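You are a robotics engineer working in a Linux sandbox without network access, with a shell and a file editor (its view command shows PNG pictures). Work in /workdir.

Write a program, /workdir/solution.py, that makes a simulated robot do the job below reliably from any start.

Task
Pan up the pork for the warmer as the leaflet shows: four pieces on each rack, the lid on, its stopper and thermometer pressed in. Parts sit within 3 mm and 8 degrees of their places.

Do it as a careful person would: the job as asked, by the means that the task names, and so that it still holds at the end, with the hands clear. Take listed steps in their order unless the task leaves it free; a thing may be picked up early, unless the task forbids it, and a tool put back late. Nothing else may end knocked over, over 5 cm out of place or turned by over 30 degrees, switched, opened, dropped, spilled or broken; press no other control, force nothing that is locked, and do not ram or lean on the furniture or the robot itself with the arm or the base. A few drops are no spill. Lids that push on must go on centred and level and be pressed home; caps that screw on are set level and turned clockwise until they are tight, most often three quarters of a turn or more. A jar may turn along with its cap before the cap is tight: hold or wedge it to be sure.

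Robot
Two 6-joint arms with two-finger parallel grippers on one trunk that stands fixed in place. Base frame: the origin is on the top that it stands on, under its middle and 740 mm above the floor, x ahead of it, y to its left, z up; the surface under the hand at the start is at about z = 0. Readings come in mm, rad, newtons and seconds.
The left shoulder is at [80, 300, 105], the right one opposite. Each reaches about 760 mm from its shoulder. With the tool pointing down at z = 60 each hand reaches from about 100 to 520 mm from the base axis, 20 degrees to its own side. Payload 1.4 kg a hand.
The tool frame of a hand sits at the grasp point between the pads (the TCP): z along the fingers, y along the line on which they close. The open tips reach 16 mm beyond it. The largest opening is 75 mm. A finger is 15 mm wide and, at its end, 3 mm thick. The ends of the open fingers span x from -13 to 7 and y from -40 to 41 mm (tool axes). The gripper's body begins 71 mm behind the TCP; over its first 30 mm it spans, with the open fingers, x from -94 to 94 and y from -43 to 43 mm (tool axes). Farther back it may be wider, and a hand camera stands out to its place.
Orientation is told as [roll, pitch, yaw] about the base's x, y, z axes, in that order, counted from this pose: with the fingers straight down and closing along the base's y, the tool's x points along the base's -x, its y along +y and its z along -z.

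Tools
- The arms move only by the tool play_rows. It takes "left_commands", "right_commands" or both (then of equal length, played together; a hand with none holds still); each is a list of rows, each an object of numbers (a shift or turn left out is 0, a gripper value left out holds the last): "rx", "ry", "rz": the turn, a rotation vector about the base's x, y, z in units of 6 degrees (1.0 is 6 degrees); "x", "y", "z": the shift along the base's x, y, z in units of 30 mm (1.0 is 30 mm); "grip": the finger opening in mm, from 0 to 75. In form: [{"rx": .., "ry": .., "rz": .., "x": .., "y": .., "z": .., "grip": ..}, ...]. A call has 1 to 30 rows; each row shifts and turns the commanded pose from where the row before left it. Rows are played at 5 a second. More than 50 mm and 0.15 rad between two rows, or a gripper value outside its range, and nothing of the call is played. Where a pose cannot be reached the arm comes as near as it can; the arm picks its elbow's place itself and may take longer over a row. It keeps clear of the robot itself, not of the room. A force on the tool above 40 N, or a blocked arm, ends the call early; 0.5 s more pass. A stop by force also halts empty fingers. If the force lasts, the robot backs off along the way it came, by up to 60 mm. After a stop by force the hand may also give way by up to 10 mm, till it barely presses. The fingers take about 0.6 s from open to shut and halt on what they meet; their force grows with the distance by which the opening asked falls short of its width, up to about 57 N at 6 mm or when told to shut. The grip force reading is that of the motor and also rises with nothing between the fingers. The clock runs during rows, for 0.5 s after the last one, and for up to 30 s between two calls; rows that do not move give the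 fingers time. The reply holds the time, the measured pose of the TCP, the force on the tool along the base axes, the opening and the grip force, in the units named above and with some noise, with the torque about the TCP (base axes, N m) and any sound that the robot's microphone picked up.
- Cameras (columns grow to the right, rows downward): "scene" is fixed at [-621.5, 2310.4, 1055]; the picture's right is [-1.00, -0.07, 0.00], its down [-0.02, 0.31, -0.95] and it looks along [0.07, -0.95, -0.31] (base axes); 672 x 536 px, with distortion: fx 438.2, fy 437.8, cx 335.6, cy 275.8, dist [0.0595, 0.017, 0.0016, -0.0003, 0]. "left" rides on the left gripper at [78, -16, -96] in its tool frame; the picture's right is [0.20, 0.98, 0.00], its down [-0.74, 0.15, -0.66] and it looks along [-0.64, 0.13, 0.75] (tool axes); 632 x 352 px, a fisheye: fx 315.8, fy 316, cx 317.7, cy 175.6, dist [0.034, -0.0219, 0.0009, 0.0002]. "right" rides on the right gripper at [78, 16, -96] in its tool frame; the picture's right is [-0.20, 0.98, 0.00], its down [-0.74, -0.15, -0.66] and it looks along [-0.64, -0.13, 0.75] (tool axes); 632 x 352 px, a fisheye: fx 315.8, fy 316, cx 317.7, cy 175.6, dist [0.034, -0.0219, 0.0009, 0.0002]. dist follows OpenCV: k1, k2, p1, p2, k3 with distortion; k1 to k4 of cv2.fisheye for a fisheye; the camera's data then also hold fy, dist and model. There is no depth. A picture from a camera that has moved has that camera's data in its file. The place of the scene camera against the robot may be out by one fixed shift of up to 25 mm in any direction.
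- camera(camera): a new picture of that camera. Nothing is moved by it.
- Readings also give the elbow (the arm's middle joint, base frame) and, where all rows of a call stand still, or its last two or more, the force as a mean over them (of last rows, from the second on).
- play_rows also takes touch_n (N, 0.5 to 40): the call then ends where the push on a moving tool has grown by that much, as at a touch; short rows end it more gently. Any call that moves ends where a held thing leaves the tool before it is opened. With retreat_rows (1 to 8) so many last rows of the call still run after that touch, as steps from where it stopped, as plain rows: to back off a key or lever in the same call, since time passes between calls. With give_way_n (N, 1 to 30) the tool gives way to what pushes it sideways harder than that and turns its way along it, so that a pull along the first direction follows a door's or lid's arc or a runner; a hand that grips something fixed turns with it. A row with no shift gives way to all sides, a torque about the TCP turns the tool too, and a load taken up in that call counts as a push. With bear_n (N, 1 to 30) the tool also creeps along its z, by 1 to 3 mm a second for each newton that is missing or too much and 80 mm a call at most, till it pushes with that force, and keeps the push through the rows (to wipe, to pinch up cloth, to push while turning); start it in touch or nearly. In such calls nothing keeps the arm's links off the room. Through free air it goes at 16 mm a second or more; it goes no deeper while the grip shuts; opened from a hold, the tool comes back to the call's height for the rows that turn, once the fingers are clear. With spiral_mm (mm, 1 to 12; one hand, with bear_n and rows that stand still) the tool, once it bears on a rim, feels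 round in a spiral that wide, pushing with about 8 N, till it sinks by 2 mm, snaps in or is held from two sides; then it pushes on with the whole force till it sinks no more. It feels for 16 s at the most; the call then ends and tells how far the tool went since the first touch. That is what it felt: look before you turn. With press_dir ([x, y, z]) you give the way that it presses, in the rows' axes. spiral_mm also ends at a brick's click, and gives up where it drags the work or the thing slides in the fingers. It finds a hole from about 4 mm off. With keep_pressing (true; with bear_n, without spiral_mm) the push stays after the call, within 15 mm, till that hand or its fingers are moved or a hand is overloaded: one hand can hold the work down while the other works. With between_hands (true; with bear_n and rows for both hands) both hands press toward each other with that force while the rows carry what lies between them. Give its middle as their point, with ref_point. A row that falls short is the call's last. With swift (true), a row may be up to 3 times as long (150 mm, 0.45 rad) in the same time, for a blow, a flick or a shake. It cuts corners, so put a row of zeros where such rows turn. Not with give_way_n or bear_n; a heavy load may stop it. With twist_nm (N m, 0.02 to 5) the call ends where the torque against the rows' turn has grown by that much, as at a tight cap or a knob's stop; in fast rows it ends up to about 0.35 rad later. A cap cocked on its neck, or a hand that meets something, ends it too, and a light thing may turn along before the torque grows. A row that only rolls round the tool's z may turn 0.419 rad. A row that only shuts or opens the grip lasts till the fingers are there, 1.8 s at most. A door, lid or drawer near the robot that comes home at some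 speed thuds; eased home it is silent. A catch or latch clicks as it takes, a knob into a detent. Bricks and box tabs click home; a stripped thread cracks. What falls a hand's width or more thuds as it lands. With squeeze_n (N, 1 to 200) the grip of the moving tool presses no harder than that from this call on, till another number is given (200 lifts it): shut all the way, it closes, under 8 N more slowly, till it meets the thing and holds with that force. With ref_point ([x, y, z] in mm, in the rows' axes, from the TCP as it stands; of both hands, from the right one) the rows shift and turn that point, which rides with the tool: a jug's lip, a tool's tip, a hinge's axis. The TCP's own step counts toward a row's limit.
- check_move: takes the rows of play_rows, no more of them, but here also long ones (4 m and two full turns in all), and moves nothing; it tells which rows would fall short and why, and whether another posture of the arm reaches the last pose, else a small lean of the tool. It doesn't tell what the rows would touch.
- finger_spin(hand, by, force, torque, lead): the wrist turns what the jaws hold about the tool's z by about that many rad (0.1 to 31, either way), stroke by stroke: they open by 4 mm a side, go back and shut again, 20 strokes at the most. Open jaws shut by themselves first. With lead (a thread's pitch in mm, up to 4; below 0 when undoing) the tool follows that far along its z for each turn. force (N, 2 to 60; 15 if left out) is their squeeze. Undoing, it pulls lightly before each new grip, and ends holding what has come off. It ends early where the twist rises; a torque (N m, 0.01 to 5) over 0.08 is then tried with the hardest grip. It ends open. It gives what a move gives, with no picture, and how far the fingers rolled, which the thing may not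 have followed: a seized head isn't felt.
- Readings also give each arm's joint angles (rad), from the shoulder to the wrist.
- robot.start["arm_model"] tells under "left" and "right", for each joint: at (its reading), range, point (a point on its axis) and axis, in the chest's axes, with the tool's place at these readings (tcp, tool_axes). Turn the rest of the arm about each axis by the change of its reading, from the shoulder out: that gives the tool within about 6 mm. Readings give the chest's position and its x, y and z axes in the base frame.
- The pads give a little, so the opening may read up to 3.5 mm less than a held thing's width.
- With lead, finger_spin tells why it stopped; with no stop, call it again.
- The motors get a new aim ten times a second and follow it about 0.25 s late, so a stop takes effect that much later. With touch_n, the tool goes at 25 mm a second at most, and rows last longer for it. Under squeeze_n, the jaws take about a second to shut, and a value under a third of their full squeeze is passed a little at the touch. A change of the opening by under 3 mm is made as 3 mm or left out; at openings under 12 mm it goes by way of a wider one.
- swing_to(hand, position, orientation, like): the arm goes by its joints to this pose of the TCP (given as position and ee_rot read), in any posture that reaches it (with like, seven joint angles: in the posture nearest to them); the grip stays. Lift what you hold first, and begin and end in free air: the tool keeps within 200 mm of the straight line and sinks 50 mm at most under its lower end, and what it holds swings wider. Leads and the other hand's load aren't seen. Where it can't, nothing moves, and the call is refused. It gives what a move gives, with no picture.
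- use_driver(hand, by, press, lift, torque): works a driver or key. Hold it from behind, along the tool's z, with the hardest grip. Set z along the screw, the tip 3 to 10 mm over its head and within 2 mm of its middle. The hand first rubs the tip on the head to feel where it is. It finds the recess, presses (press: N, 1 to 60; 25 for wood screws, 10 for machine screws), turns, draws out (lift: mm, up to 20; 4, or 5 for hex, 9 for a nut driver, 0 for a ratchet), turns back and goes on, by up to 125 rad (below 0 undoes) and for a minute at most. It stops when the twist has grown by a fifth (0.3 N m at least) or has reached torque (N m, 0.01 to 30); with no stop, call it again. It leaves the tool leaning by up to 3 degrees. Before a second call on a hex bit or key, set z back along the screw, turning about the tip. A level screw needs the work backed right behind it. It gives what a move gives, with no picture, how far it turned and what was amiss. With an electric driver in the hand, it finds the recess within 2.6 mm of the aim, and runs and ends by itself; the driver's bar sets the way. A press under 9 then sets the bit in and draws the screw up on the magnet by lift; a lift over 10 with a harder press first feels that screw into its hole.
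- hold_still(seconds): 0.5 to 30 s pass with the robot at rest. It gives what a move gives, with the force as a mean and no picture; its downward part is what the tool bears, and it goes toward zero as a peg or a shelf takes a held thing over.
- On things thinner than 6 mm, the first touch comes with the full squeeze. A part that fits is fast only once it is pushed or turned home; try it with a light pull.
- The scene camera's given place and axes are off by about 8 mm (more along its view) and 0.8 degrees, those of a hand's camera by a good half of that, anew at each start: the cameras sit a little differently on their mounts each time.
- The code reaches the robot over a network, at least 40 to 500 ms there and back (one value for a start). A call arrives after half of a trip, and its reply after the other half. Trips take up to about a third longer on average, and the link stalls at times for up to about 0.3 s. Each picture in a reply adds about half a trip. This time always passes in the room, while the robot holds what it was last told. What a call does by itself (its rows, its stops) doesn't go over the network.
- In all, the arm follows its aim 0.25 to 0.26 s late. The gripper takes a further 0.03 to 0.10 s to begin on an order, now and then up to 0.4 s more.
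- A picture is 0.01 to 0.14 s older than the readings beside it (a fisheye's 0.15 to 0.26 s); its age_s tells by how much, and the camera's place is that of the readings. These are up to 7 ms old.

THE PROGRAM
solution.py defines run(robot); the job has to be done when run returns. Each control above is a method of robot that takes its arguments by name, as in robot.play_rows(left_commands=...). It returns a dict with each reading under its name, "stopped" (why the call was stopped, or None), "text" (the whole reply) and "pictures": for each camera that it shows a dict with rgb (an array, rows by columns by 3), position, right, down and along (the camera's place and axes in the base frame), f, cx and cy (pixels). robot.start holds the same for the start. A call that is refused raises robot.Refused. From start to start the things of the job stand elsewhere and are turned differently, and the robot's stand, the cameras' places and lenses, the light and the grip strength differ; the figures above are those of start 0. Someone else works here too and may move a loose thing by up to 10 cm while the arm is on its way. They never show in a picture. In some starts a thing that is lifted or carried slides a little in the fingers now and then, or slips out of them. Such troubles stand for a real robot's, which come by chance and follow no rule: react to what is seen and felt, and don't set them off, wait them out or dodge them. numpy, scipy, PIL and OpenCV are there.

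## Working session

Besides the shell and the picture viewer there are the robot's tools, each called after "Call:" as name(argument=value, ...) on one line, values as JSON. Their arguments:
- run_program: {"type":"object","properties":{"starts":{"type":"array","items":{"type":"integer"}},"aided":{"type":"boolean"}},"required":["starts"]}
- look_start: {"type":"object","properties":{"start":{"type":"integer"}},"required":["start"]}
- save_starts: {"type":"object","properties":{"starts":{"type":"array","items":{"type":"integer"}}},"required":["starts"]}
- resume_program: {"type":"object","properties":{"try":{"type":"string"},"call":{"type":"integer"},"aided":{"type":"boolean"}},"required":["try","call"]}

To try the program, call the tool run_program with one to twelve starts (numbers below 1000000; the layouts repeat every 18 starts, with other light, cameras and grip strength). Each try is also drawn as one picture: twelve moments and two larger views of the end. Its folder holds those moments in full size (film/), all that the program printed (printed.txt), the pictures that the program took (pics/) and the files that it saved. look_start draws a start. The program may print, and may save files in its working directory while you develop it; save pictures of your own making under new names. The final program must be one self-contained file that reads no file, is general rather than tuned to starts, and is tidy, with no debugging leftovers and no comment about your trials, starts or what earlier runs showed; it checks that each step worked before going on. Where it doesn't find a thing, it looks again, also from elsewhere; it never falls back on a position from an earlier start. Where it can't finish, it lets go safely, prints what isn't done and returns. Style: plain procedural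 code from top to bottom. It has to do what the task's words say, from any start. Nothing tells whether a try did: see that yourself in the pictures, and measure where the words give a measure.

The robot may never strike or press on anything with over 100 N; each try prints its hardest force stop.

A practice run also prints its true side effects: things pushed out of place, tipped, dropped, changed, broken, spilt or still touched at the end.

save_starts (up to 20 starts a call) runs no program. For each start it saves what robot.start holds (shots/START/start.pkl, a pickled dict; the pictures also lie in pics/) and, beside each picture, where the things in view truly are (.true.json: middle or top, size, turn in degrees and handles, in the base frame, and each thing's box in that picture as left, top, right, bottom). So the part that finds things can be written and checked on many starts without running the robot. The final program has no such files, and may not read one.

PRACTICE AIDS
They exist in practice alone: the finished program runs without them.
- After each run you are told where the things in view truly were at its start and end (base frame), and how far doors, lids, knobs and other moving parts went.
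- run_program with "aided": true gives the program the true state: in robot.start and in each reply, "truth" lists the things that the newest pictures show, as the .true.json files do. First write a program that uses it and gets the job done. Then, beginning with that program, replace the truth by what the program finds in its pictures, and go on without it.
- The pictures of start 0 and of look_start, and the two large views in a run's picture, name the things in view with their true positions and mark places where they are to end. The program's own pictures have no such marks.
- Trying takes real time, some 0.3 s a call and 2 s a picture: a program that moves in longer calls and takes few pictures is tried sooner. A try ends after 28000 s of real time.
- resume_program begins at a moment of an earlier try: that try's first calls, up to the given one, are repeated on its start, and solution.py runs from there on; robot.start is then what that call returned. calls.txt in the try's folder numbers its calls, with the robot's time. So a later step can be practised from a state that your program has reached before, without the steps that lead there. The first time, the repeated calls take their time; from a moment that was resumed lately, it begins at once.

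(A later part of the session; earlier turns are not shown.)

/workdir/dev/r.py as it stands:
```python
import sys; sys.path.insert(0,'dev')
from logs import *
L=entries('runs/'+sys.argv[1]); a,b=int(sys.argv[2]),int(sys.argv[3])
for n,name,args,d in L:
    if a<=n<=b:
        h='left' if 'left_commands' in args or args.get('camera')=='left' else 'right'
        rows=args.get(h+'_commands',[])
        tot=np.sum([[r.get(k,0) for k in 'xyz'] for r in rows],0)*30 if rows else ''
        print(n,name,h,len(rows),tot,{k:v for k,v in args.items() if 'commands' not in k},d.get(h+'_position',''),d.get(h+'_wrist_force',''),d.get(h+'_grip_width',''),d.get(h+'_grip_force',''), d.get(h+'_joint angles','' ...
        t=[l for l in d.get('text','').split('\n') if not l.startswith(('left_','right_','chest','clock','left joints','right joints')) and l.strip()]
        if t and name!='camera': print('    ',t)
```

View /workdir/v/a.jpg

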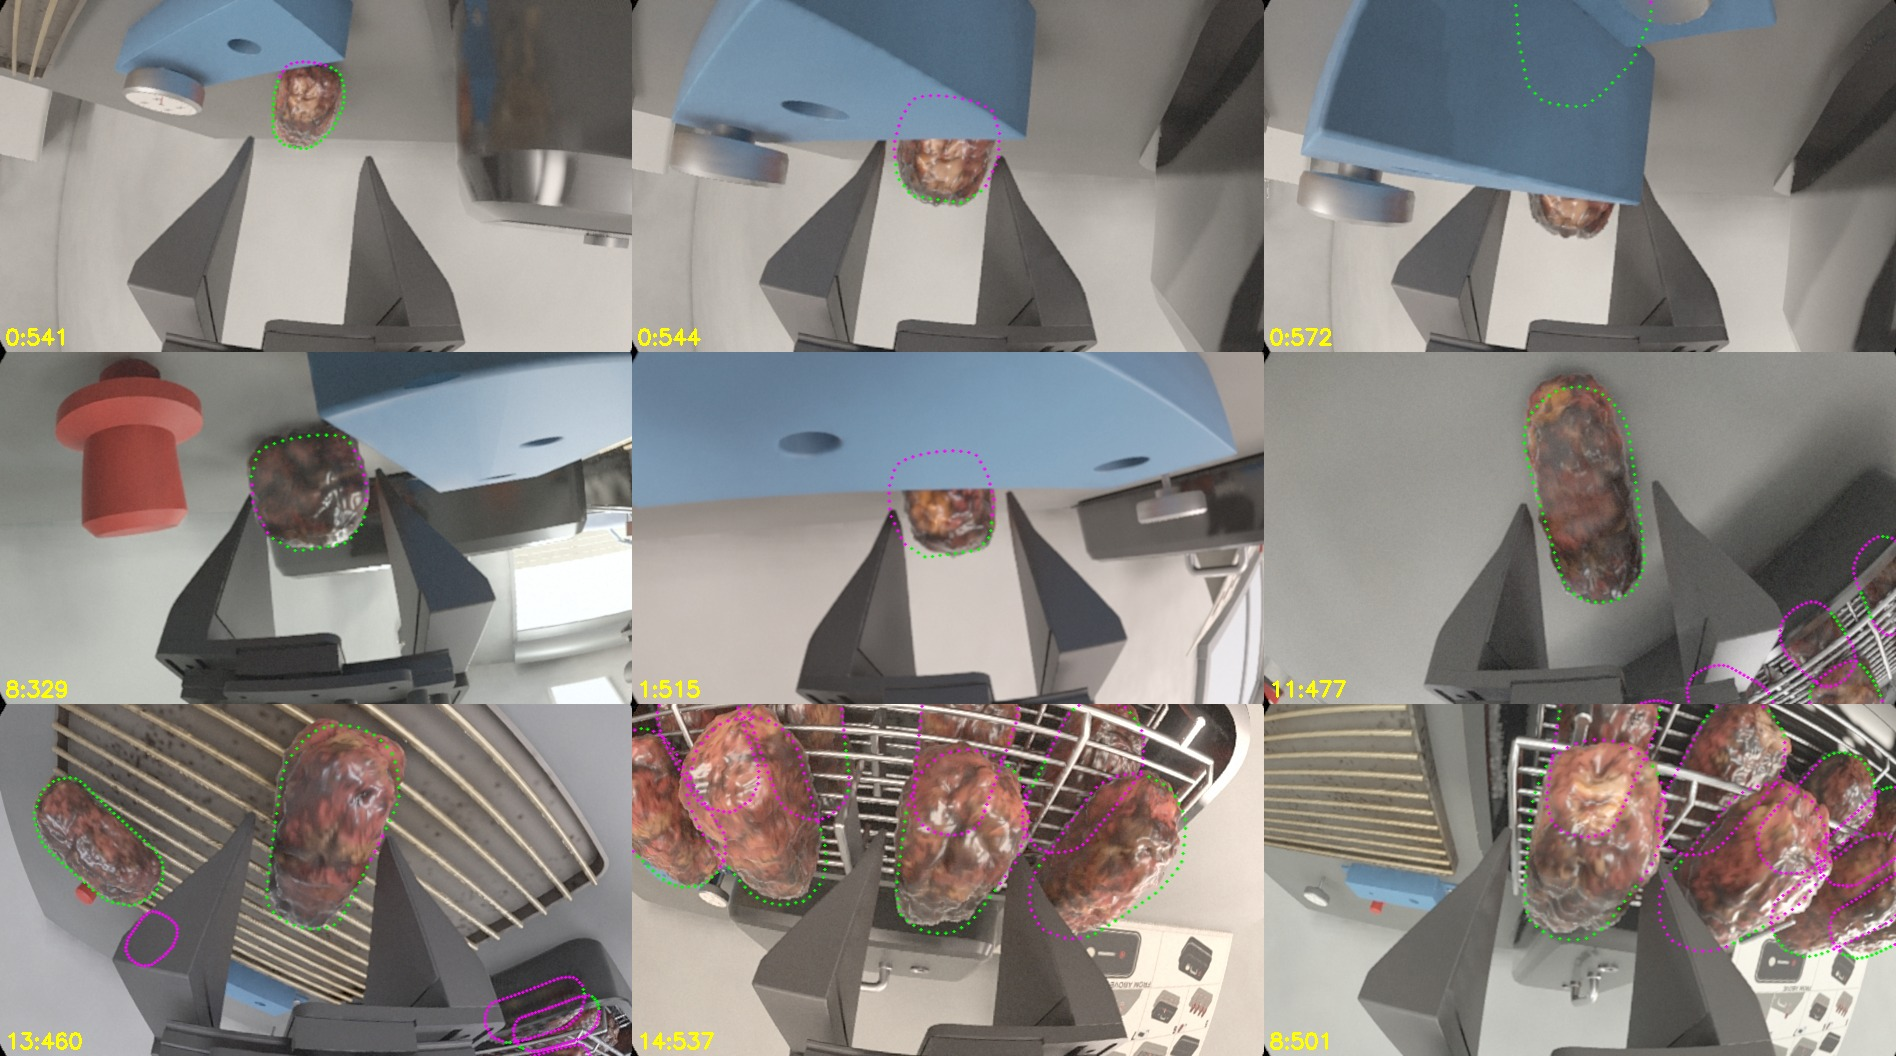

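```bash
cd /workdir; grep -a "PLAN\|PLACED\|TEXT\|RECOVER\|SEEK\|FOLLOW pork" runs/009_start0/dev.txt | sed -n '8,60p' | sed 's/; the commanded.*//; s/RECOVER.*Setback/REC/; s/cpu.*//' | cut -c1-170
```

```text
[102 236s] PLAN left pork 12 [212. -55.  17.] -> [264. 317.  13.]  cost 0.8 lean 9 tilt 0 
[104 241s] PLAN left pork 12 [213. -55.  17.] -> [264. 317.  13.]  cost 0.8 lean 9 tilt 0 
[133 293s] PLACED pork [0.2 0.  0.2] TRUE off [-0.   0.7] z [13.0, 53.0] yaw 1 tilt 0
[133 293s] PLAN left pork 13 [387. -11.  17.] -> [408. 312.  12.]  cost 1.3 lean 10 tilt -1 
[135 297s] PLAN left pork 13 [387. -11.  18.] -> [408. 312.  12.]  cost 1.3 lean 10 tilt -0 
[161 352s]   TEXT None | ["left hand out of reach, approached as far as the arm can: row 1 (row 1: the arm can't take that pose from this posture; short by 0.0 mm and 0.0
[161 352s] REC: the left arm fell short of its goal
[165 359s] PLAN left pork 13 [408. 302.  13.] -> [410. 311.  13.]  cost 2.1 lean 0 tilt 0 
[189 402s]   FOLLOW pork 13 True [ -2.6 -11.3  -6.7] err [14.6 -1.3 -7.5] yaw 2.4 tilt 8/0
[189 402s] PLACED pork [11.4  6.8  8.2] TRUE off [0.3 1.2] z [13.0, 53.0] yaw 0 tilt 0
[189 402s] PLAN right pork 11 [ 310. -305.   -0.] -> [279.  25.  18.] RELAY cost 3.7 lean 1 tilt 1 
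[192 413s] PLAN right pork 11 [ 310. -304.   -0.] -> [269.   6.  18.] RELAY cost 3.7 lean 1 tilt 1 
[218 460s] PLAN left pork 11 [269.   7.  18.] -> [201. 320.  12.]  cost 1.2 lean 0 tilt 0 
[220 465s] PLAN left pork 11 [269.   7.  18.] -> [201. 320.  12.]  cost 1.2 lean 0 tilt 0 
[247 519s] PLACED pork [0.5 0.  0.3] TRUE off [-0.3 -2.5] z [13.0, 53.0] yaw 0 tilt 0
[255 534s]   FOLLOW pork 13 True [ 1.2 14.3  6.7] err [-1.8 -1.  -0.5] yaw 0.7 tilt 0/0
[255 534s] PLAN left pork 13 [409. 314.  12.] -> [409. 311.  13.]  cost 2.1 lean 10 tilt 0 
[276 573s] PLACED pork [2.4 0.1 0.1] TRUE off [-2.5 -1.7] z [13.0, 53.0] yaw -1 tilt 0
[278 577s] PLAN left pork 13 [406. 311.  12.] -> [409. 311.  12.]  cost 2.2 lean 0 tilt 0 
[303 618s] PLACED pork [0.8 0.  0.1] TRUE off [-0.6 -0.7] z [13.0, 53.0] yaw 0 tilt 0
[305 622s] PLAN left pork 11 [201. 319.  13.] -> [201. 321.  12.]  cost 2.4 lean 0 tilt 0 
[330 667s] PLACED pork [0.5 0.  0.2] TRUE off [-0.3 -1. ] z [13.0, 53.0] yaw 0 tilt 0
[332 671s] PLAN left tall rack 3 [410. 599.   0.] -> [306. 316.   4.]  cost 2.3 lean 24 tilt 0 
[334 675s] PLAN left tall rack 3 [410. 599.   0.] -> [306. 316.   4.]  cost 2.3 lean 24 tilt 0 
[362 730s] PLACED tall rack [0.7 1.1 0.5] TRUE off [-0.1  3. ] z [4.0, 97.0] yaw 0 tilt 0
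[364 736s] PLAN left pork 9 [ 199. -231.   15.] -> [346. 313.  65.]  cost 2.9 lean 33 tilt 0 
[367 746s] PLAN left pork 9 [ 199. -230.   15.] -> [346. 313.  65.]  cost 2.9 lean 33 tilt 0 
[396 810s] REC: out of the left arm's reach
[399 818s] PLAN left pork 9 [346. 310.  64.] -> [346. 313.  64.]  cost 2.4 lean 0 tilt 0 
[420 851s] PLACED pork [0.8 0.  0.1] TRUE off [ 2.  -0.6] z [65.0, 105.0] yaw 2 tilt 0
[420 851s] PLAN right pork 14 [ 449. -277.    7.] -> [202. 319.  64.]  cost 3.4 lean 35 tilt 0 
[423 862s] PLAN right pork 14 [ 450. -277.    7.] -> [202. 319.  64.]  cost 3.4 lean 35 tilt 0 
[434 889s]   TEXT stopped in row 3 (right hand): the arm was blocked
[435 891s] REC: out of the right arm's reach
[437 896s]   TEXT stopped in row 12 (right hand): the force on the tool changed by as much as was asked
[442 910s]   FOLLOW pork 14 False [0. 0. 0.] err [ -1.9   3.5 -13. ] yaw -0.4 tilt 0/0
[442 910s] SEEK pork err [ -1.9   3.5 -13. ] yaw -0.4 tilt 0/0
[444 913s]   FOLLOW pork 14 True [ 7.9 -4.5 66.3] err [0.8 1.4 1.3] yaw 0.1 tilt 0/0
[444 913s] PLAN left pork 14 [211. 316.  66.] -> [413. 310.  65.]  cost 3.8 lean 10 tilt 10 
[446 917s] PLAN left pork 14 [209. 316.  66.] -> [269. 316.  65.]  cost 3.8 lean 10 tilt 10 
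[469 960s] PLACED pork [0.5 0.  0.2] TRUE off [ 1.1 -1.5] z [65.0, 105.0] yaw 0 tilt 0
[469 960s] PLAN right pork 10 [ 516. -156.    0.] -> [286. -11.  18.] RELAY cost 4.7 lean 9 tilt -0 
[472 971s] PLAN right pork 10 [ 514. -155.    1.] -> [276. -39.  18.] RELAY cost 4.7 lean 8 tilt -0 
[502 1024s] PLAN left pork 10 [275. -40.  18.] -> [414. 311.  65.]  cost 2.1 lean 10 tilt 0 
[504 1028s] PLAN left pork 10 [277. -38.  18.] -> [414. 311.  65.]  cost 2.1 lean 10 tilt 0 
[535 1090s] PLACED pork [0.7 0.  0.1] TRUE off [-1.3 -2.7] z [65.0, 105.0] yaw -0 tilt 0
[535 1090s] PLAN left pork 7 [607. -54.   0.] -> [265.  -6.  18.] RELAY cost 11.3 lean 45 tilt -0 
[538 1103s] PLAN left pork 7 [611. -52.  -1.] -> [306.  -7.  18.] RELAY cost 11.5 lean 45 tilt -0 
[544 1122s]   FOLLOW pork 7 True [ 54.4 -31.   -0.1] err [-63.   -4.6  -0.9] yaw 9.1 tilt 0/0
[544 1122s] REC: the pork is not seen between the fingers
[548 1136s]   FOLLOW pork 7 False [0. 0. 0.] err [-63.   -4.6  -0.9] yaw 9.1 tilt 0/0
[548 1136s] SEEK pork err [-63.   -4.6  -0.9] yaw 9.1 tilt 0/0
[550 1140s]   FOLLOW pork 7 True [-55.4  30.8   0.7] err [-0.3  1.8 -0.2] yaw -0.5 tilt 0/0
```

```bash
cd /workdir; python3 dev/r.py 009_start0 152 162 j | cut -c1-300; python3 dev/r.py 009_start0 388 397 j | cut -c1-250;  python3 dev/r.py 009_start0 431 438 j | cut -c1-250; grep -a "PLAN\|TEXT" runs/009_start0/dev.txt | tail -22 | sed 's/; the commanded.*//; s/cpu.*//' | cut -c1-130
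```

```text
152 play_rows left 10 [ 0.03  4.41 -2.87] {} [426.8, 314.8, 58.6] [-2.0, 0.3, 2.8] 40.0 56.4 [-0.278, 0.421, 0.0, 1.651, 1.077, 1.292, 1.271]
153 play_rows left 3 [ 0.19 -3.96 -5.01] {} [427.6, 314.7, 59.2] [-0.9, 0.9, 5.2] 40.0 56.9 [-0.29, 0.429, 0.0, 1.648, 1.079, 1.258, 1.258]
154 play_rows left 3 [-0.54 -3.61 -6.  ] {} [428.2, 313.6, 58.7] [-1.0, 2.5, 9.2] 40.0 56.4 [-0.286, 0.443, 0.0, 1.63, 1.096, 1.262, 1.257]
155 play_rows left 3 [-1.13 -4.18 -5.41] {} [428.2, 311.1, 57.2] [-1.2, 3.2, 12.1] 40.0 56.9 [-0.279, 0.438, 0.0, 1.644, 1.08, 1.26, 1.262]
156 play_rows left 5 [ -1.15  -1.72 -10.73] {} [428.4, 309.1, 55.4] [-1.8, 3.8, 14.8] 40.0 56.6 [-0.274, 0.435, 0.0, 1.656, 1.065, 1.26, 1.262]
157 play_rows left 3 [-1.18  0.13 -8.78] {} [428.4, 308.2, 54.4] [-2.4, 4.3, 18.6] 40.0 57.0 [-0.272, 0.429, 0.0, 1.67, 1.049, 1.257, 1.262]
158 play_rows left 3 [-1.08  1.35 -7.65] {} [429.0, 306.4, 52.6] [-2.9, 2.9, 18.8] 40.0 57.2 [-0.271, 0.442, 0.0, 1.663, 1.054, 1.248, 1.265]
159 play_rows left 3 [-1.84  2.9  -5.76] {} [429.3, 300.2, 41.8] [-0.8, 1.6, 15.8] 40.0 56.2 [-0.26, 0.469, 0.0, 1.672, 1.035, 1.232, 1.262]
160 play_rows left 3 [-2.37  9.19  4.2 ] {} [429.4, 301.5, 42.0] [-0.1, 0.2, 13.5] 40.0 55.8 [-0.262, 0.464, 0.0, 1.677, 1.03, 1.236, 1.262]
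161 play_rows left 1 [0. 0. 0.] {'squeeze_n': 200} [426.0, 299.6, 46.5] [-1.7, 0.0, 2.5] 55.7 0.1 [-0.264, 0.459, 0.0, 1.674, 1.052, 1.227, 1.26]
     ["left hand out of reach, approached as far as the arm can: row 1 (row 1: the arm can't take that pose from this posture; short by 0.0 mm and 0.087 rad)"]
162 play_rows left 1 [0. 0. 0.] {'squeeze_n': 200} [426.0, 299.6, 46.5] [-0.2, -0.5, 1.4] 55.7 0.1 [-0.264, 0.459, 0.0, 1.674, 1.052, 1.227, 1.26]
388 play_rows left 3 [-0.85 -0.46 -0.52] {} [358.1, 292.7, 105.1] [-0.6, -0.6, -1.3] 40.0 56.9 [0.295, 0.194, 0.0, 1.758, 1.415, 2.295, 1.974]
389 play_rows left 3 [-0.01  0.97 -0.11] {} [359.1, 293.1, 105.0] [0.4, 0.4, 0.0] 40.0 57.0 [0.293, 0.194, 0.0, 1.758, 1.408, 2.295, 1.965]
390 play_rows left 4 [-1.19  1.4  -6.87] {} [358.4, 295.5, 97.9] [-0.2, -0.1, -1.5] 40.0 56.6 [0.286, 0.194, 0.0, 1.785, 1.377, 2.295, 1.958]
391 play_rows left 3 [-0.77  0.13 -0.  ] {} [357.3, 295.9, 98.0] [1.0, -0.4, -1.4] 40.0 57.0 [0.281, 0.187, 0.0, 1.791, 1.374, 2.29, 1.951]
392 play_rows left 3 [ 0.57 -1.1  -0.18] {} [357.6, 295.9, 99.1] [-0.3, 1.3, -3.5] 40.0 56.8 [0.283, 0.188, 0.0, 1.785, 1.382, 2.29, 1.965]
393 play_rows left 3 [ 0.21 -1.16 -1.5 ] {} [357.6, 295.0, 97.8] [-0.7, -0.6, -2.0] 40.0 56.9 [0.284, 0.194, 0.0, 1.784, 1.382, 2.288, 1.965]
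394 play_rows left 3 [ 0.11 -0.81  0.04] {} [358.4, 293.5, 97.4] [0.5, 0.3, -2.0] 40.0 57.5 [0.286, 0.194, 0.0, 1.784, 1.377, 2.285, 1.96]
395 play_rows left 1 [0. 0. 0.] {'squeeze_n': 200} [357.5, 294.0, 97.8] [-0.4, 0.0, -0.9] 56.0 0.0 [0.286, 0.194, 0.0, 1.784, 1.382, 2.286, 1.963]
396 play_rows left 5 [ -1.14 -18.42  16.92] {} [355.5, 277.3, 118.3] [-0.8, 0.6, -1.5] 56.0 0.0 [0.344, 0.204, 0.0, 1.693, 1.504, 2.279, 2.037]
397 play_rows left 1 [0. 0. 0.] {'squeeze_n': 200} [355.5, 277.3, 118.4] [-1.1, 1.0, 0.5] 56.0 0.0 [0.344, 0.204, 0.0, 1.693, 1.504, 2.279, 2.037]
431 play_rows right 30 [-191.83  545.84  134.17] {} [280.6, 264.1, 211.2] [-0.9, -1.5, -2.9] 40.0 56.8 [1.168, 0.792, 0.0, 0.613, 0.806, 1.478, 0.07]
432 play_rows right 5 [-83.52  64.12 -32.27] {} [194.6, 325.9, 176.0] [-1.1, -3.1, -2.7] 40.0 56.0 [1.325, 0.901, 0.0, 0.595, 0.672, 1.415, -0.093]
433 camera right 0  {'camera': 'right'}     
434 play_rows right 3 [-1.63  5.42  8.21] {} [193.8, 328.0, 165.2] [-0.1, -0.3, -1.6] 40.0 56.1 [1.33, 0.881, 0.0, 0.679, 0.604, 1.424, -0.106]
     ['stops so far: 1', 'stopped in row 3 (right hand): the arm was blocked; the commanded pose is now the measured one']
435 hold_still right 0  {'seconds': 0.5} [193.8, 328.0, 165.3] [-0.2, -0.4, -1.9] 40.0 56.3 [1.33, 0.881, 0.0, 0.679, 0.604, 1.424, -0.106]
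     ['stops so far: 1']
436 hold_still right 0  {'seconds': 0.5} [193.8, 328.0, 165.3] [0.7, -1.3, -1.6] 40.0 56.5 [1.33, 0.881, 0.0, 0.679, 0.604, 1.424, -0.106]
     ['stops so far: 1']
437 play_rows right 22 [ -0.39   3.58 -98.54] {'touch_n': 6} [195.2, 335.2, 129.0] [-1.2, -0.4, -0.3] 40.0 56.7 [1.332, 0.845, 0.0, 0.915, 0.37, 1.426, -0.106]
     ['stops so far: 1', "stopped in row 12 (right hand): the force on the tool changed by as much as was asked; the commanded pose now lies on the row's line, as far along as the tool got"]
438 play_rows right 1 [0. 0. 0.] {'squeeze_n': 200} [195.2, 335.0, 128.5] [-0.3, 1.0, -0.5] 56.0 0.0 [1.332, 0.846, 0.0, 0.915, 0.37, 1.426, -0.106]
     ['stops so far: 1']
[719 1578s] PLAN right pork 7 [204. 319.  66.] -> [245. -12.  18.] RELAY cost 23.0 lean 50 tilt 0 
[747 1634s] PLAN right pork 7 [244. -12.  18.] -> [204. 316.  65.]  cost 15.3 lean 50 tilt 0 
[749 1641s] PLAN right pork 7 [243. -10.  18.] -> [204. 316.  65.]  cost 15.3 lean 50 tilt 0 
[763 1671s]   TEXT stopped in row 3 (right hand): the arm was blocked
[766 1678s]   TEXT stopped in row 13 (right hand): the force on the tool changed by as much as was asked
[774 1698s] PLAN right pork 7 [206. 321.  65.] -> [270. -13.  18.] RELAY cost 27.2 lean 50 tilt -0 
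[776 1702s] PLAN right pork 7 [204. 319.  66.] -> [253.   1.  18.] RELAY cost 27.3 lean 50 tilt 0 
[802 1756s] PLAN right pork 7 [253.   2.  18.] -> [204. 316.  65.]  cost 18.8 lean 50 tilt 0 
[804 1763s] PLAN right pork 7 [251.   4.  18.] -> [204. 316.  65.]  cost 18.8 lean 50 tilt 0 
[817 1792s]   TEXT stopped in row 3 (right hand): the arm was blocked
[820 1799s]   TEXT stopped in row 13 (right hand): the force on the tool changed by as much as was asked
[826 1815s] PLAN right pork 7 [203. 318.  66.] -> [251. -17.  18.] RELAY cost 31.0 lean 50 tilt 10 
[833 1840s] PLAN right pork 7 [203. 318.  66.] -> [248. -10.  18.] RELAY cost 32.2 lean 50 tilt 10 
[863 1900s] PLAN right pork 7 [250. -10.  18.] -> [204. 316.  65.]  cost 23.0 lean 50 tilt 0 
[865 1906s] PLAN right pork 7 [248.  -9.  18.] -> [204. 316.  65.]  cost 23.0 lean 50 tilt 0 
[880 1939s]   TEXT stopped in row 7 (right hand): the arm was blocked
[885 1948s]   TEXT stopped in row 3 (right hand): the arm was blocked
[888 1954s]   TEXT stopped in row 11 (right hand): the force on the tool changed by as much as was asked
[896 1973s] PLAN right pork 7 [204. 320.  66.] -> [262.  -7.  18.] RELAY cost 38.7 lean 51 tilt 10 
[898 1977s] PLAN right pork 7 [203. 319.  66.] -> [267. -10.  18.] RELAY cost 38.7 lean 51 tilt 10 
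[906 2003s] PLAN right pork 7 [203. 319.  66.] -> [243.   4.  18.] RELAY cost 40.0 lean 51 tilt 10 
[935 2061s] PLAN right pork 7 [243.   3.  18.] -> [204. 316.  66.]  cost 29.2 lean 50 tilt 0 
```

```bash
cd /workdir; ls; wc -l src/*.py; ls dev runs | head -120
```

```text
dev
pics
runs
shots
solution.py
src
start0
v
  178 src/a_base.py
  126 src/b_models.py
  168 src/c_fit.py
   72 src/d_search.py
  247 src/e_filter.py
  124 src/f_find.py
  120 src/g_space.py
   81 src/h_move.py
  188 src/i_look.py
  143 src/j_plan.py
  150 src/k_handle.py
   84 src/l_job.py
 1681 total
dev:
b1.py
b2.py
ba.pkl
ba.py
c1.py
cal_start11.pkl
cal_start4.pkl
cam.py
data.py
e1.py
e2.py
e3.py
e4.py
ed.py
f1.py
f2.py
f3.py
f4.py
g1.py
g2.py
g3.py
g4.py
g5.py
geo.py
h.py
items.py
k1.py
k2.py
k3.py
kin.py
layouts.py
lcal.pkl
lcal.py
lcal2.pkl
lcal2.py
leaf.py
lfit.py
lfit2.py
lib.py
logs.py
m.py
mk.sh
mont.py
mount.py
moves.py
o1.py
p1.py
p2.py
p3.py
p4.py
p5.py
q1.py
q2.py
q3.py
q4.py
q5.py
q6.py
q7.py
q8.py
r.py
s1.py
s2.py
shim.py
snap.py
sv.py
sv2.py
t.py
t1.py
t10.py
t2.py
t3.py
t4.py
t5.py
t6.py
t7.py
t8.py
t9.py
u1.py
u2.py
u3.py
u4.py
u5.py
u6.py
u7.py
u8.py
u9.py
v.py
w1.py
w2.py
w3.py
w4.py
w5.py
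w6.py
w7.py
w8.py
ws.py
xlib.py
z.py

runs:
002_start4
003_start4
004_start11
004_start4
005_start4
006_start0
006_start1
006_start12
006_start14
006_start16
006_start17
006_start2
006_start3
006_start5
006_start6
006_start7
006_start9
007_start15
007_start4
```

```bash
cd /workdir; cat src/a_base.py src/b_models.py
```

```text
"""Pan up the pork: two racks with four pieces each, then the lid, its stopper and its thermometer.

Lengths are in mm and poses are 4 x 4 matrices in the frame of the table.  The hand cameras fit
models of the parts; one Kalman filter holds the poses of the parts and the errors of both arms.
"""
from contextlib import suppress
from itertools import chain, islice, product

import cv2
import numpy as np
from scipy.sparse.csgraph import dijkstra
from scipy.spatial.transform import Rotation


class Record:
    """A bag of named values."""

    def __init__(self, **values):
        vars(self).update(values)


class Setback(Exception):
    """A step went wrong in a way that a fresh look and another try may mend."""


# ------------------------------------------------------------------ poses

UP = np.array([0.0, 0.0, 1.0])
DEG = np.pi / 180


def shift(x=0.0, y=0.0, z=0.0):
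    pose = np.eye(4)
    pose[:3, 3] = x, y, z
    return pose


def turn(axis, angle):
    """Rotation about axis 0, 1 or 2; an array of angles gives a stack of poses."""
    angle = np.asarray(angle, float)
    pose = np.zeros(angle.shape + (4, 4))
    i, j = (axis + 1) % 3, (axis + 2) % 3
    pose[..., axis, axis] = pose[..., 3, 3] = 1
    pose[..., i, i] = pose[..., j, j] = np.cos(angle)
    pose[..., j, i] = np.sin(angle)
    pose[..., i, j] = -np.sin(angle)
    return pose


def inverse(pose):
    return np.linalg.inv(pose)


def carry(pose, points):
    return points @ np.swapaxes(pose[..., :3, :3], -1, -2) + pose[..., None, :3, 3]


def nudge(pose, step):
    """Shift a pose by step[:3] and turn it about its own origin by the rotation vector step[3:]."""
    moved = pose.copy()
    moved[:3, :3] = cv2.Rodrigues(np.array(step[3:], float))[0] @ pose[:3, :3]
    moved[:3, 3] += step[:3]
    return moved


def difference(pose, origin):
    """The step that nudges origin to pose."""
    rotation = Rotation.from_matrix(pose[:3, :3] @ origin[:3, :3].T)
    return np.r_[pose[:3, 3] - origin[:3, 3], rotation.as_rotvec()]


def heading(pose):
    return np.arctan2(pose[1, 0], pose[0, 0])


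def length(vectors):
    return np.sqrt(np.sum(np.square(vectors), axis=-1))


def unit(vectors):
    return vectors / (length(vectors)[..., None] + 1e-9)


# ------------------------------------------------------------------ arms

SIDE = {"left": 1.0, "right": -1.0}
JOINT_LOW = np.array([-2.583, -1.536, 0.40, -1.536, 0.25, -2.059])
JOINT_HIGH = np.array([3.019, 2.059, 3.054, 1.536, 2.89, 2.059])
UPPER_ARM, FOREARM, ELBOW_BEND = 264.0, np.hypot(60, 245), np.arctan2(60, 245)
TCP_FROM_WRIST = np.array([44.0, 0.0, 166.3])
FINGERS_DOWN = turn(1, np.pi)


def mount(hand):
    return shift(60, 300 * SIDE[hand], 105)


def links(hand, joints):
    """Frames of the six links and of the tool, for one set of joint angles or a stack of them."""
    side, q = SIDE[hand], np.moveaxis(np.asarray(joints, float), -1, 0)
    frames = [mount(hand) @ turn(2, -side * q[0])]
    for step in (shift(20) @ turn(1, q[1]), shift(z=UPPER_ARM) @ turn(1, q[2]),
                 shift(-60, 0, 245) @ turn(1, q[3]), shift(z=74) @ turn(0, side * (np.pi / 2 - q[4])),
                 turn(2, -side * q[5]), shift(*TCP_FROM_WRIST)):
        frames.append(frames[-1] @ step)
    return np.stack(frames, -3)


def solve_joints(hand, tool):
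    """Joint angles for tool poses; NaN where the wrist is out of reach."""
    side = SIDE[hand]
    wrist = tool[..., :3, 3] - tool[..., :3, :3] @ TCP_FROM_WRIST - mount(hand)[:3, 3]
    azimuth = np.arctan2(wrist[..., 1], wrist[..., 0])
    local = turn(2, -azimuth) @ tool
    pitch = np.arctan2(local[..., 0, 2], local[..., 2, 2]) % (2 * np.pi)
    swing = np.arcsin(np.clip(-local[..., 1, 2], -1, 1))
    rest = turn(0, -swing) @ turn(1, -pitch) @ local
    out = np.hypot(wrist[..., 0], wrist[..., 1]) - 20 - 74 * np.sin(pitch)
    rise = wrist[..., 2] - 74 * np.cos(pitch)
    cosine = (out ** 2 + rise ** 2 - UPPER_ARM ** 2 - FOREARM ** 2) / (2 * UPPER_ARM * FOREARM)
    bend = np.arccos(np.where(np.abs(cosine) < 1, cosine, np.nan))
    shoulder = np.arctan2(out, rise) - np.arctan2(FOREARM * np.sin(bend), UPPER_ARM + FOREARM * np.cos(bend))
    elbow = bend + ELBOW_BEND
    return np.stack([-side * azimuth, shoulder, elbow, pitch - shoulder - elbow, np.pi / 2 - side * swing,
                     -side * np.arctan2(rest[..., 1, 0], rest[..., 0, 0])], -1)


def joint_room(joints):
    """Angle left to the nearest joint limit; negative where there is no solution."""
    return np.nan_to_num(np.minimum(joints - JOINT_LOW, JOINT_HIGH - joints).min(-1), nan=-1.0)


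def joint_axes(hand, frames):
    side = SIDE[hand]
    return np.stack([frames[..., link, :3, axis] * sign for link, (axis, sign) in
                     enumerate([(2, -side), (1, 1), (1, 1), (1, 1), (0, -side), (2, -side)])], -2)


def weight_torques(hand, frames, load=0.0):
    """Torque in N m that the arm's own weight and a load in kg put on each joint."""
    origins = frames[..., :3, 3]
    along = frames[..., 6, :3, 2]
    masses = [(1, 1.47, (origins[..., 1, :] + origins[..., 2, :]) / 2),
              (2, 0.98, (origins[..., 2, :] + origins[..., 3, :]) / 2),
              (3, 0.46, (origins[..., 3, :] + origins[..., 4, :]) / 2),
              (4, 0.35, origins[..., 4, :] + 10 * along),
              (5, 0.60, origins[..., 4, :] + 80 * along), (5, load, origins[..., 6, :])]
    axes, torques = joint_axes(hand, frames), np.zeros(frames.shape[:-3] + (6,))
    for link, mass, centre in masses:
        lever = centre[..., None, :] - origins[..., :link + 1, :]
        torques[..., :link + 1] += 9.81e-3 * mass * (lever[..., 0] * axes[..., :link + 1, 1]
                                                     - lever[..., 1] * axes[..., :link + 1, 0])
    return torques


# ------------------------------------------------------------------ cameras

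FOCAL, CENTRE = np.array([315.8, 316.0]), np.array([317.7, 175.6])
DISTORTION = (0.034, -0.0219, 0.0009, 0.0002)
WIDTH, HEIGHT = 632, 352


def camera_mount(hand):
    side = SIDE[hand]
    axes = [[0.2028 * side, 0.9792, 0], [-0.7386, 0.1529 * side, -0.6566], [-0.643, 0.1332 * side, 0.7542]]
    pose = shift(78, -16.2 * side, -96.3)
    pose[:3, :3] = Rotation.from_matrix(np.transpose(axes)).as_matrix()
    return pose


def project(points):
    """Pixels of points given in the frame of a hand camera."""
    radius = np.hypot(points[..., 0], points[..., 1]) + 1e-9
    angle = np.minimum(np.arctan2(radius, points[..., 2]), 1.5)
    bent = angle * np.polyval(DISTORTION[::-1] + (1.0,), angle ** 2)
    return CENTRE + FOCAL * points[..., :2] * (bent / radius)[..., None]


# ------------------------------------------------------------------ models of the things

GREY, MEAT, RED, BLUE = range(4)


def strip(corners, spacing, radius=0.0, bright=0, face=(0, 0), up=UP, channel=GREY):
    """Edge samples along a polyline.

    A row holds the point, the tangent, the brighter side, the direction that it shows to, the radius
    if it is a bright bar, and the picture channel.  Sides count outward from a counterclockwise loop.
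    """
    corners = np.array(corners, float)
    steps = np.diff(corners, axis=0)
    ends = np.r_[0, np.cumsum(length(steps))]
    count = max(round(ends[-1] / spacing), 1)
    places = (np.arange(count) + 0.5) * ends[-1] / count
    index = np.searchsorted(ends, places) - 1
    tangents = unit(steps[index])
    outward = unit(np.cross(tangents, up))
    return np.column_stack([corners[index] + (places - ends[index])[:, None] * tangents, tangents, bright * outward,
                            face[0] * outward + face[1] * np.array(up), np.full(count, radius), np.full(count, channel)])


def loop(half_x, half_y, corner, z, x=0.0, y=0.0):
    """A closed counterclockwise rectangle with round corners."""
    arcs = []
    for quarter, signs in enumerate([(1, 1), (-1, 1), (-1, -1), (1, -1)]):
        angles = (quarter + np.linspace(0, 1, 7)) * np.pi / 2
        centre = np.multiply(signs, (half_x - corner, half_y - corner)) + (x, y)
        arcs.append(np.c_[centre + corner * np.c_[np.cos(angles), np.sin(angles)], np.full(7, z)])
    return np.vstack(arcs + [arcs[0][:1]])


def ring(radius, z, x=0.0, y=0.0):
    return loop(radius, radius, radius, z, x, y)


def slab(half_x, half_y, corner, low, high, x=0.0, y=0.0, wall=1e3):
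    """An upright solid over a rounded rectangle; hollow if a wall thickness is given."""
    return np.array([x, y, (low + high) / 2, half_x - corner, half_y - corner, (high - low) / 2, corner, wall])


def distance_to(solids, points, beyond):
    """Signed distance from points to the nearest of the (pose, slabs) solids, exact up to beyond."""
    flat = points.reshape(-1, 3)
    nearest = np.full(len(flat), beyond + 1.0)
    for pose, slabs in solids:
        local = (flat - pose[:3, 3]) @ pose[:3, :3]
        size = slabs[:, 3:6] + slabs[:, 6:7] * [1, 1, 0] + beyond
        close = np.all((local > (slabs[:, :3] - size).min(0)) & (local < (slabs[:, :3] + size).max(0)), 1)
        if close.any():
            x, y, z = np.moveaxis(np.abs(local[close, None] - slabs[:, :3]) - slabs[:, 3:6], -1, 0)
            side = np.hypot(np.maximum(x, 0), np.maximum(y, 0)) + np.minimum(np.maximum(x, y), 0) - slabs[:, 6]
            side = np.maximum(side, -side - slabs[:, 7])
            gap = np.hypot(np.maximum(side, 0), np.maximum(z, 0)) + np.minimum(np.maximum(side, z), 0)
            nearest[close] = np.minimum(nearest[close], gap.min(1))
    return nearest.reshape(points.shape[:-1])


def model(name, slabs, edges=(), bodies=(), **options):
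    """A kind of thing; its origin lies on the surface that it stands on.

    slabs fill its volume, edges are its visible lines, and bodies are convex parts known by their outline.
    sketch, if given, stands in for both in the search.  twins are the moves after which it looks much the same.
    """
    traits = dict(channel=GREY, roughness=0.3, spacing=3.0, needed=0.45, period=np.pi, opaque=True, mass=0.02,
                  sketch=[], twins=[])
    return Record(name=name, slabs=np.array(slabs), edges=np.vstack([np.zeros((0, 14)), *edges]), bodies=list(bodies),
                  **{**traits, **options})


def rack_model(name, deck, half_width):
    """Wires along x at the height deck, raised cross bars, a tab in the middle and four legs."""
    bars = (-133.6, -73.5, 73.5, 133.6)
    edges = [strip([(-128, y, deck), (128, y, deck)], 8 if abs(y) == 60 else 24, 1.2) for y in range(-60, 61, 12)]
    edges += [strip([(x, -56, deck + 6.9), (x, 56, deck + 6.9)], 4, 1.5) for x in bars]
    edges += [strip([(0, -22, deck + 32.3), (0, 22, deck + 32.3)], 4, 2)]
    slabs = [slab(136, 62, 0, deck - 2, deck + 1.5), slab(2, 25, 0, deck, deck + 33)]
    slabs += [slab(1.5, 62, 0, deck, deck + 8.5, x) for x in bars]
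    slabs += [slab(2, 2, 0, 0, deck, x, y) for x in (-116, 116) for y in (2 - half_width, half_width - 2)]
    return model(name, slabs, edges, mass=0.15, twins=[shift(y=12 * wires) for wires in (-3, -2, -1, 1, 2, 3)])


def lathe(*profile):
    """Corners of a round convex body from (radius, z) pairs."""
    return np.vstack([ring(radius, z) for radius, z in profile])


PAN_FLOOR, LOW_DECK, TALL_DECK, GRATE_TOP = 4.0, 7.9, 60.4, 18.0
GROMMET_X, GROMMET_Z, HANDLE_Z = 73.5, 78.5, 105.0
PORK_BOX = np.array([101.0, 44.0])
PAN = model("pan", [slab(158, 92, 39, 55, 60, wall=9), slab(151, 86, 34, 0, 55, wall=5), slab(145, 80, 30, 0, PAN_FLOOR)],
            [strip(loop(149.3, 83, 31, 59.8), 7, bright=1), strip(loop(157.6, 91.9, 39.7, 59.3), 7),
             strip(loop(146.6, 81.4, 29.6, 2.2), 7, bright=1, face=(1, -0.25))], needed=0.4)
LOW_RACK = rack_model("low rack", LOW_DECK, 62.5)
TALL_RACK = rack_model("tall rack", TALL_DECK, 76)
LID = model("lid", [slab(157, 91, 39, 0, 8), slab(148, 82, 30, 8, 40), slab(145, 79, 27, 40, 68), slab(137, 71, 20, 68, 76),
                    slab(40, 6, 6, 99, 112), slab(6, 6, 6, 76, 99, -34), slab(6, 6, 6, 76, 99, 34)],
            [strip([(-24, 0, HANDLE_Z), (24, 0, HANDLE_Z)], 3, 6)]
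            + [strip(ring(8, 80.2, x), 3, bright=-1, face=(1, 0.1)) for x in (-34, 34)]
            + [strip(ring(radius, z, side * GROMMET_X), spacing, bright=bright) for side, radius, z, spacing, bright in
               ((-1, 11.3, GROMMET_Z, 3, -1), (-1, 6, 77.2, 2.4, 1), (1, 9.1, GROMMET_Z, 3, -1), (1, 2.6, 77.2, 1.6, 1))],
            [loop(157, 91.2, 39.5, 5.5),
             np.vstack([loop(144.6 + more, 78.7 + more, 27 + more, z) for more, z in ((3.9, 7), (0, 59), (-2.8, 65.7), (-14, 74.7))])],
            sketch=[strip(loop(157, 91.2, 39.5, 5.5), 16), strip(loop(142, 76, 24, 66), 24), strip([(-30, 0, HANDLE_Z), (30, 0, HANDLE_Z)], 2, 6)]
            + [strip(ring(10, GROMMET_Z, x), 3, bright=-1) for x in (-GROMMET_X, GROMMET_X)], 
            twins=[turn(2, np.pi)], spacing=7.0, needed=0.4, mass=0.45)
GRATE = model("grate", [slab(152, 140, 4, 0, 13.5), slab(152, 128, 0, 13.5, GRATE_TOP)],
              [strip([(-146, y, 17), (146, y, 17)], 20, 1.5) for y in np.linspace(-126.4, 126.4, 15)]
              + [strip(loop(151, 137.4, 4, 11.4), 8)], needed=0.35, opaque=False)
PORK = model("pork", [slab(50, 21.5, 20, 0, 28), slab(44, 16, 15, 28, 40)],
             bodies=[np.vstack([loop(x, y, y, z) for x, y, z in
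                                ((46, 17, 2.5), (50.3, 19.5, 10), (50.4, 20.5, 20), (44, 17.5, 32), (33, 10.5, 38.6))])],
             channel=MEAT, roughness=2.0, spacing=4.0, needed=0.4, mass=0.1)
STOPPER = model("stopper", [slab(5.3, 5.3, 5.3, 0, 8), slab(13, 13, 13, 8, 12), slab(8.5, 8.5, 8.5, 12, 28.5)],
                bodies=[lathe((4.6, 0), (5.3, 1), (5.3, 7.9)), lathe((12.7, 7.9), (12.7, 10.8), (7.5, 13)),
                        lathe((7.5, 13), (8.5, 25.8), (7.1, 27.7))], channel=RED, spacing=1.5, period=0.0)
THERMOMETER = model("thermometer", [slab(2.2, 2.2, 2.2, 0, 21.5), slab(7.5, 7.5, 7.5, 21.5, 25.5), slab(21, 21, 21, 25.5, 38)],
                    [strip(ring(19.1, 37.7), 2.5, bright=-1, face=(-1, 0.3)), strip(ring(21, 35.6), 2.5, bright=-1, face=(1, -0.1))],
                    [lathe((2.2, 0), (2.2, 22)), lathe((7.5, 21.5), (7.5, 26)), lathe((19.7, 25.5), (21, 27.6), (21, 35.5), (19.1, 37.7))],
                    spacing=2.5, needed=0.5, period=0.0)
HOLDER = model("holder", [slab(60, 22, 0, 0, 30), slab(81, 11, 0, 0, 5)],
               bodies=[np.vstack([loop(58.5, 20.5, 0, z) for z in (0, 30)])], channel=BLUE, roughness=1.0, needed=0.35)
LEAFLET = model("leaflet", [slab(212, 96 - z / 4, 0, z, z + 45, y=z / 4) for z in range(0, 265, 45)],
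                [strip([(-210, -94, 3), (210, -94, 3), (210, 42, 265), (-210, 42, 265), (-210, -94, 3)], 12,
                       bright=-1, up=(0, -0.89, 0.46))], roughness=2.0, needed=0.35, period=2 * np.pi)
```

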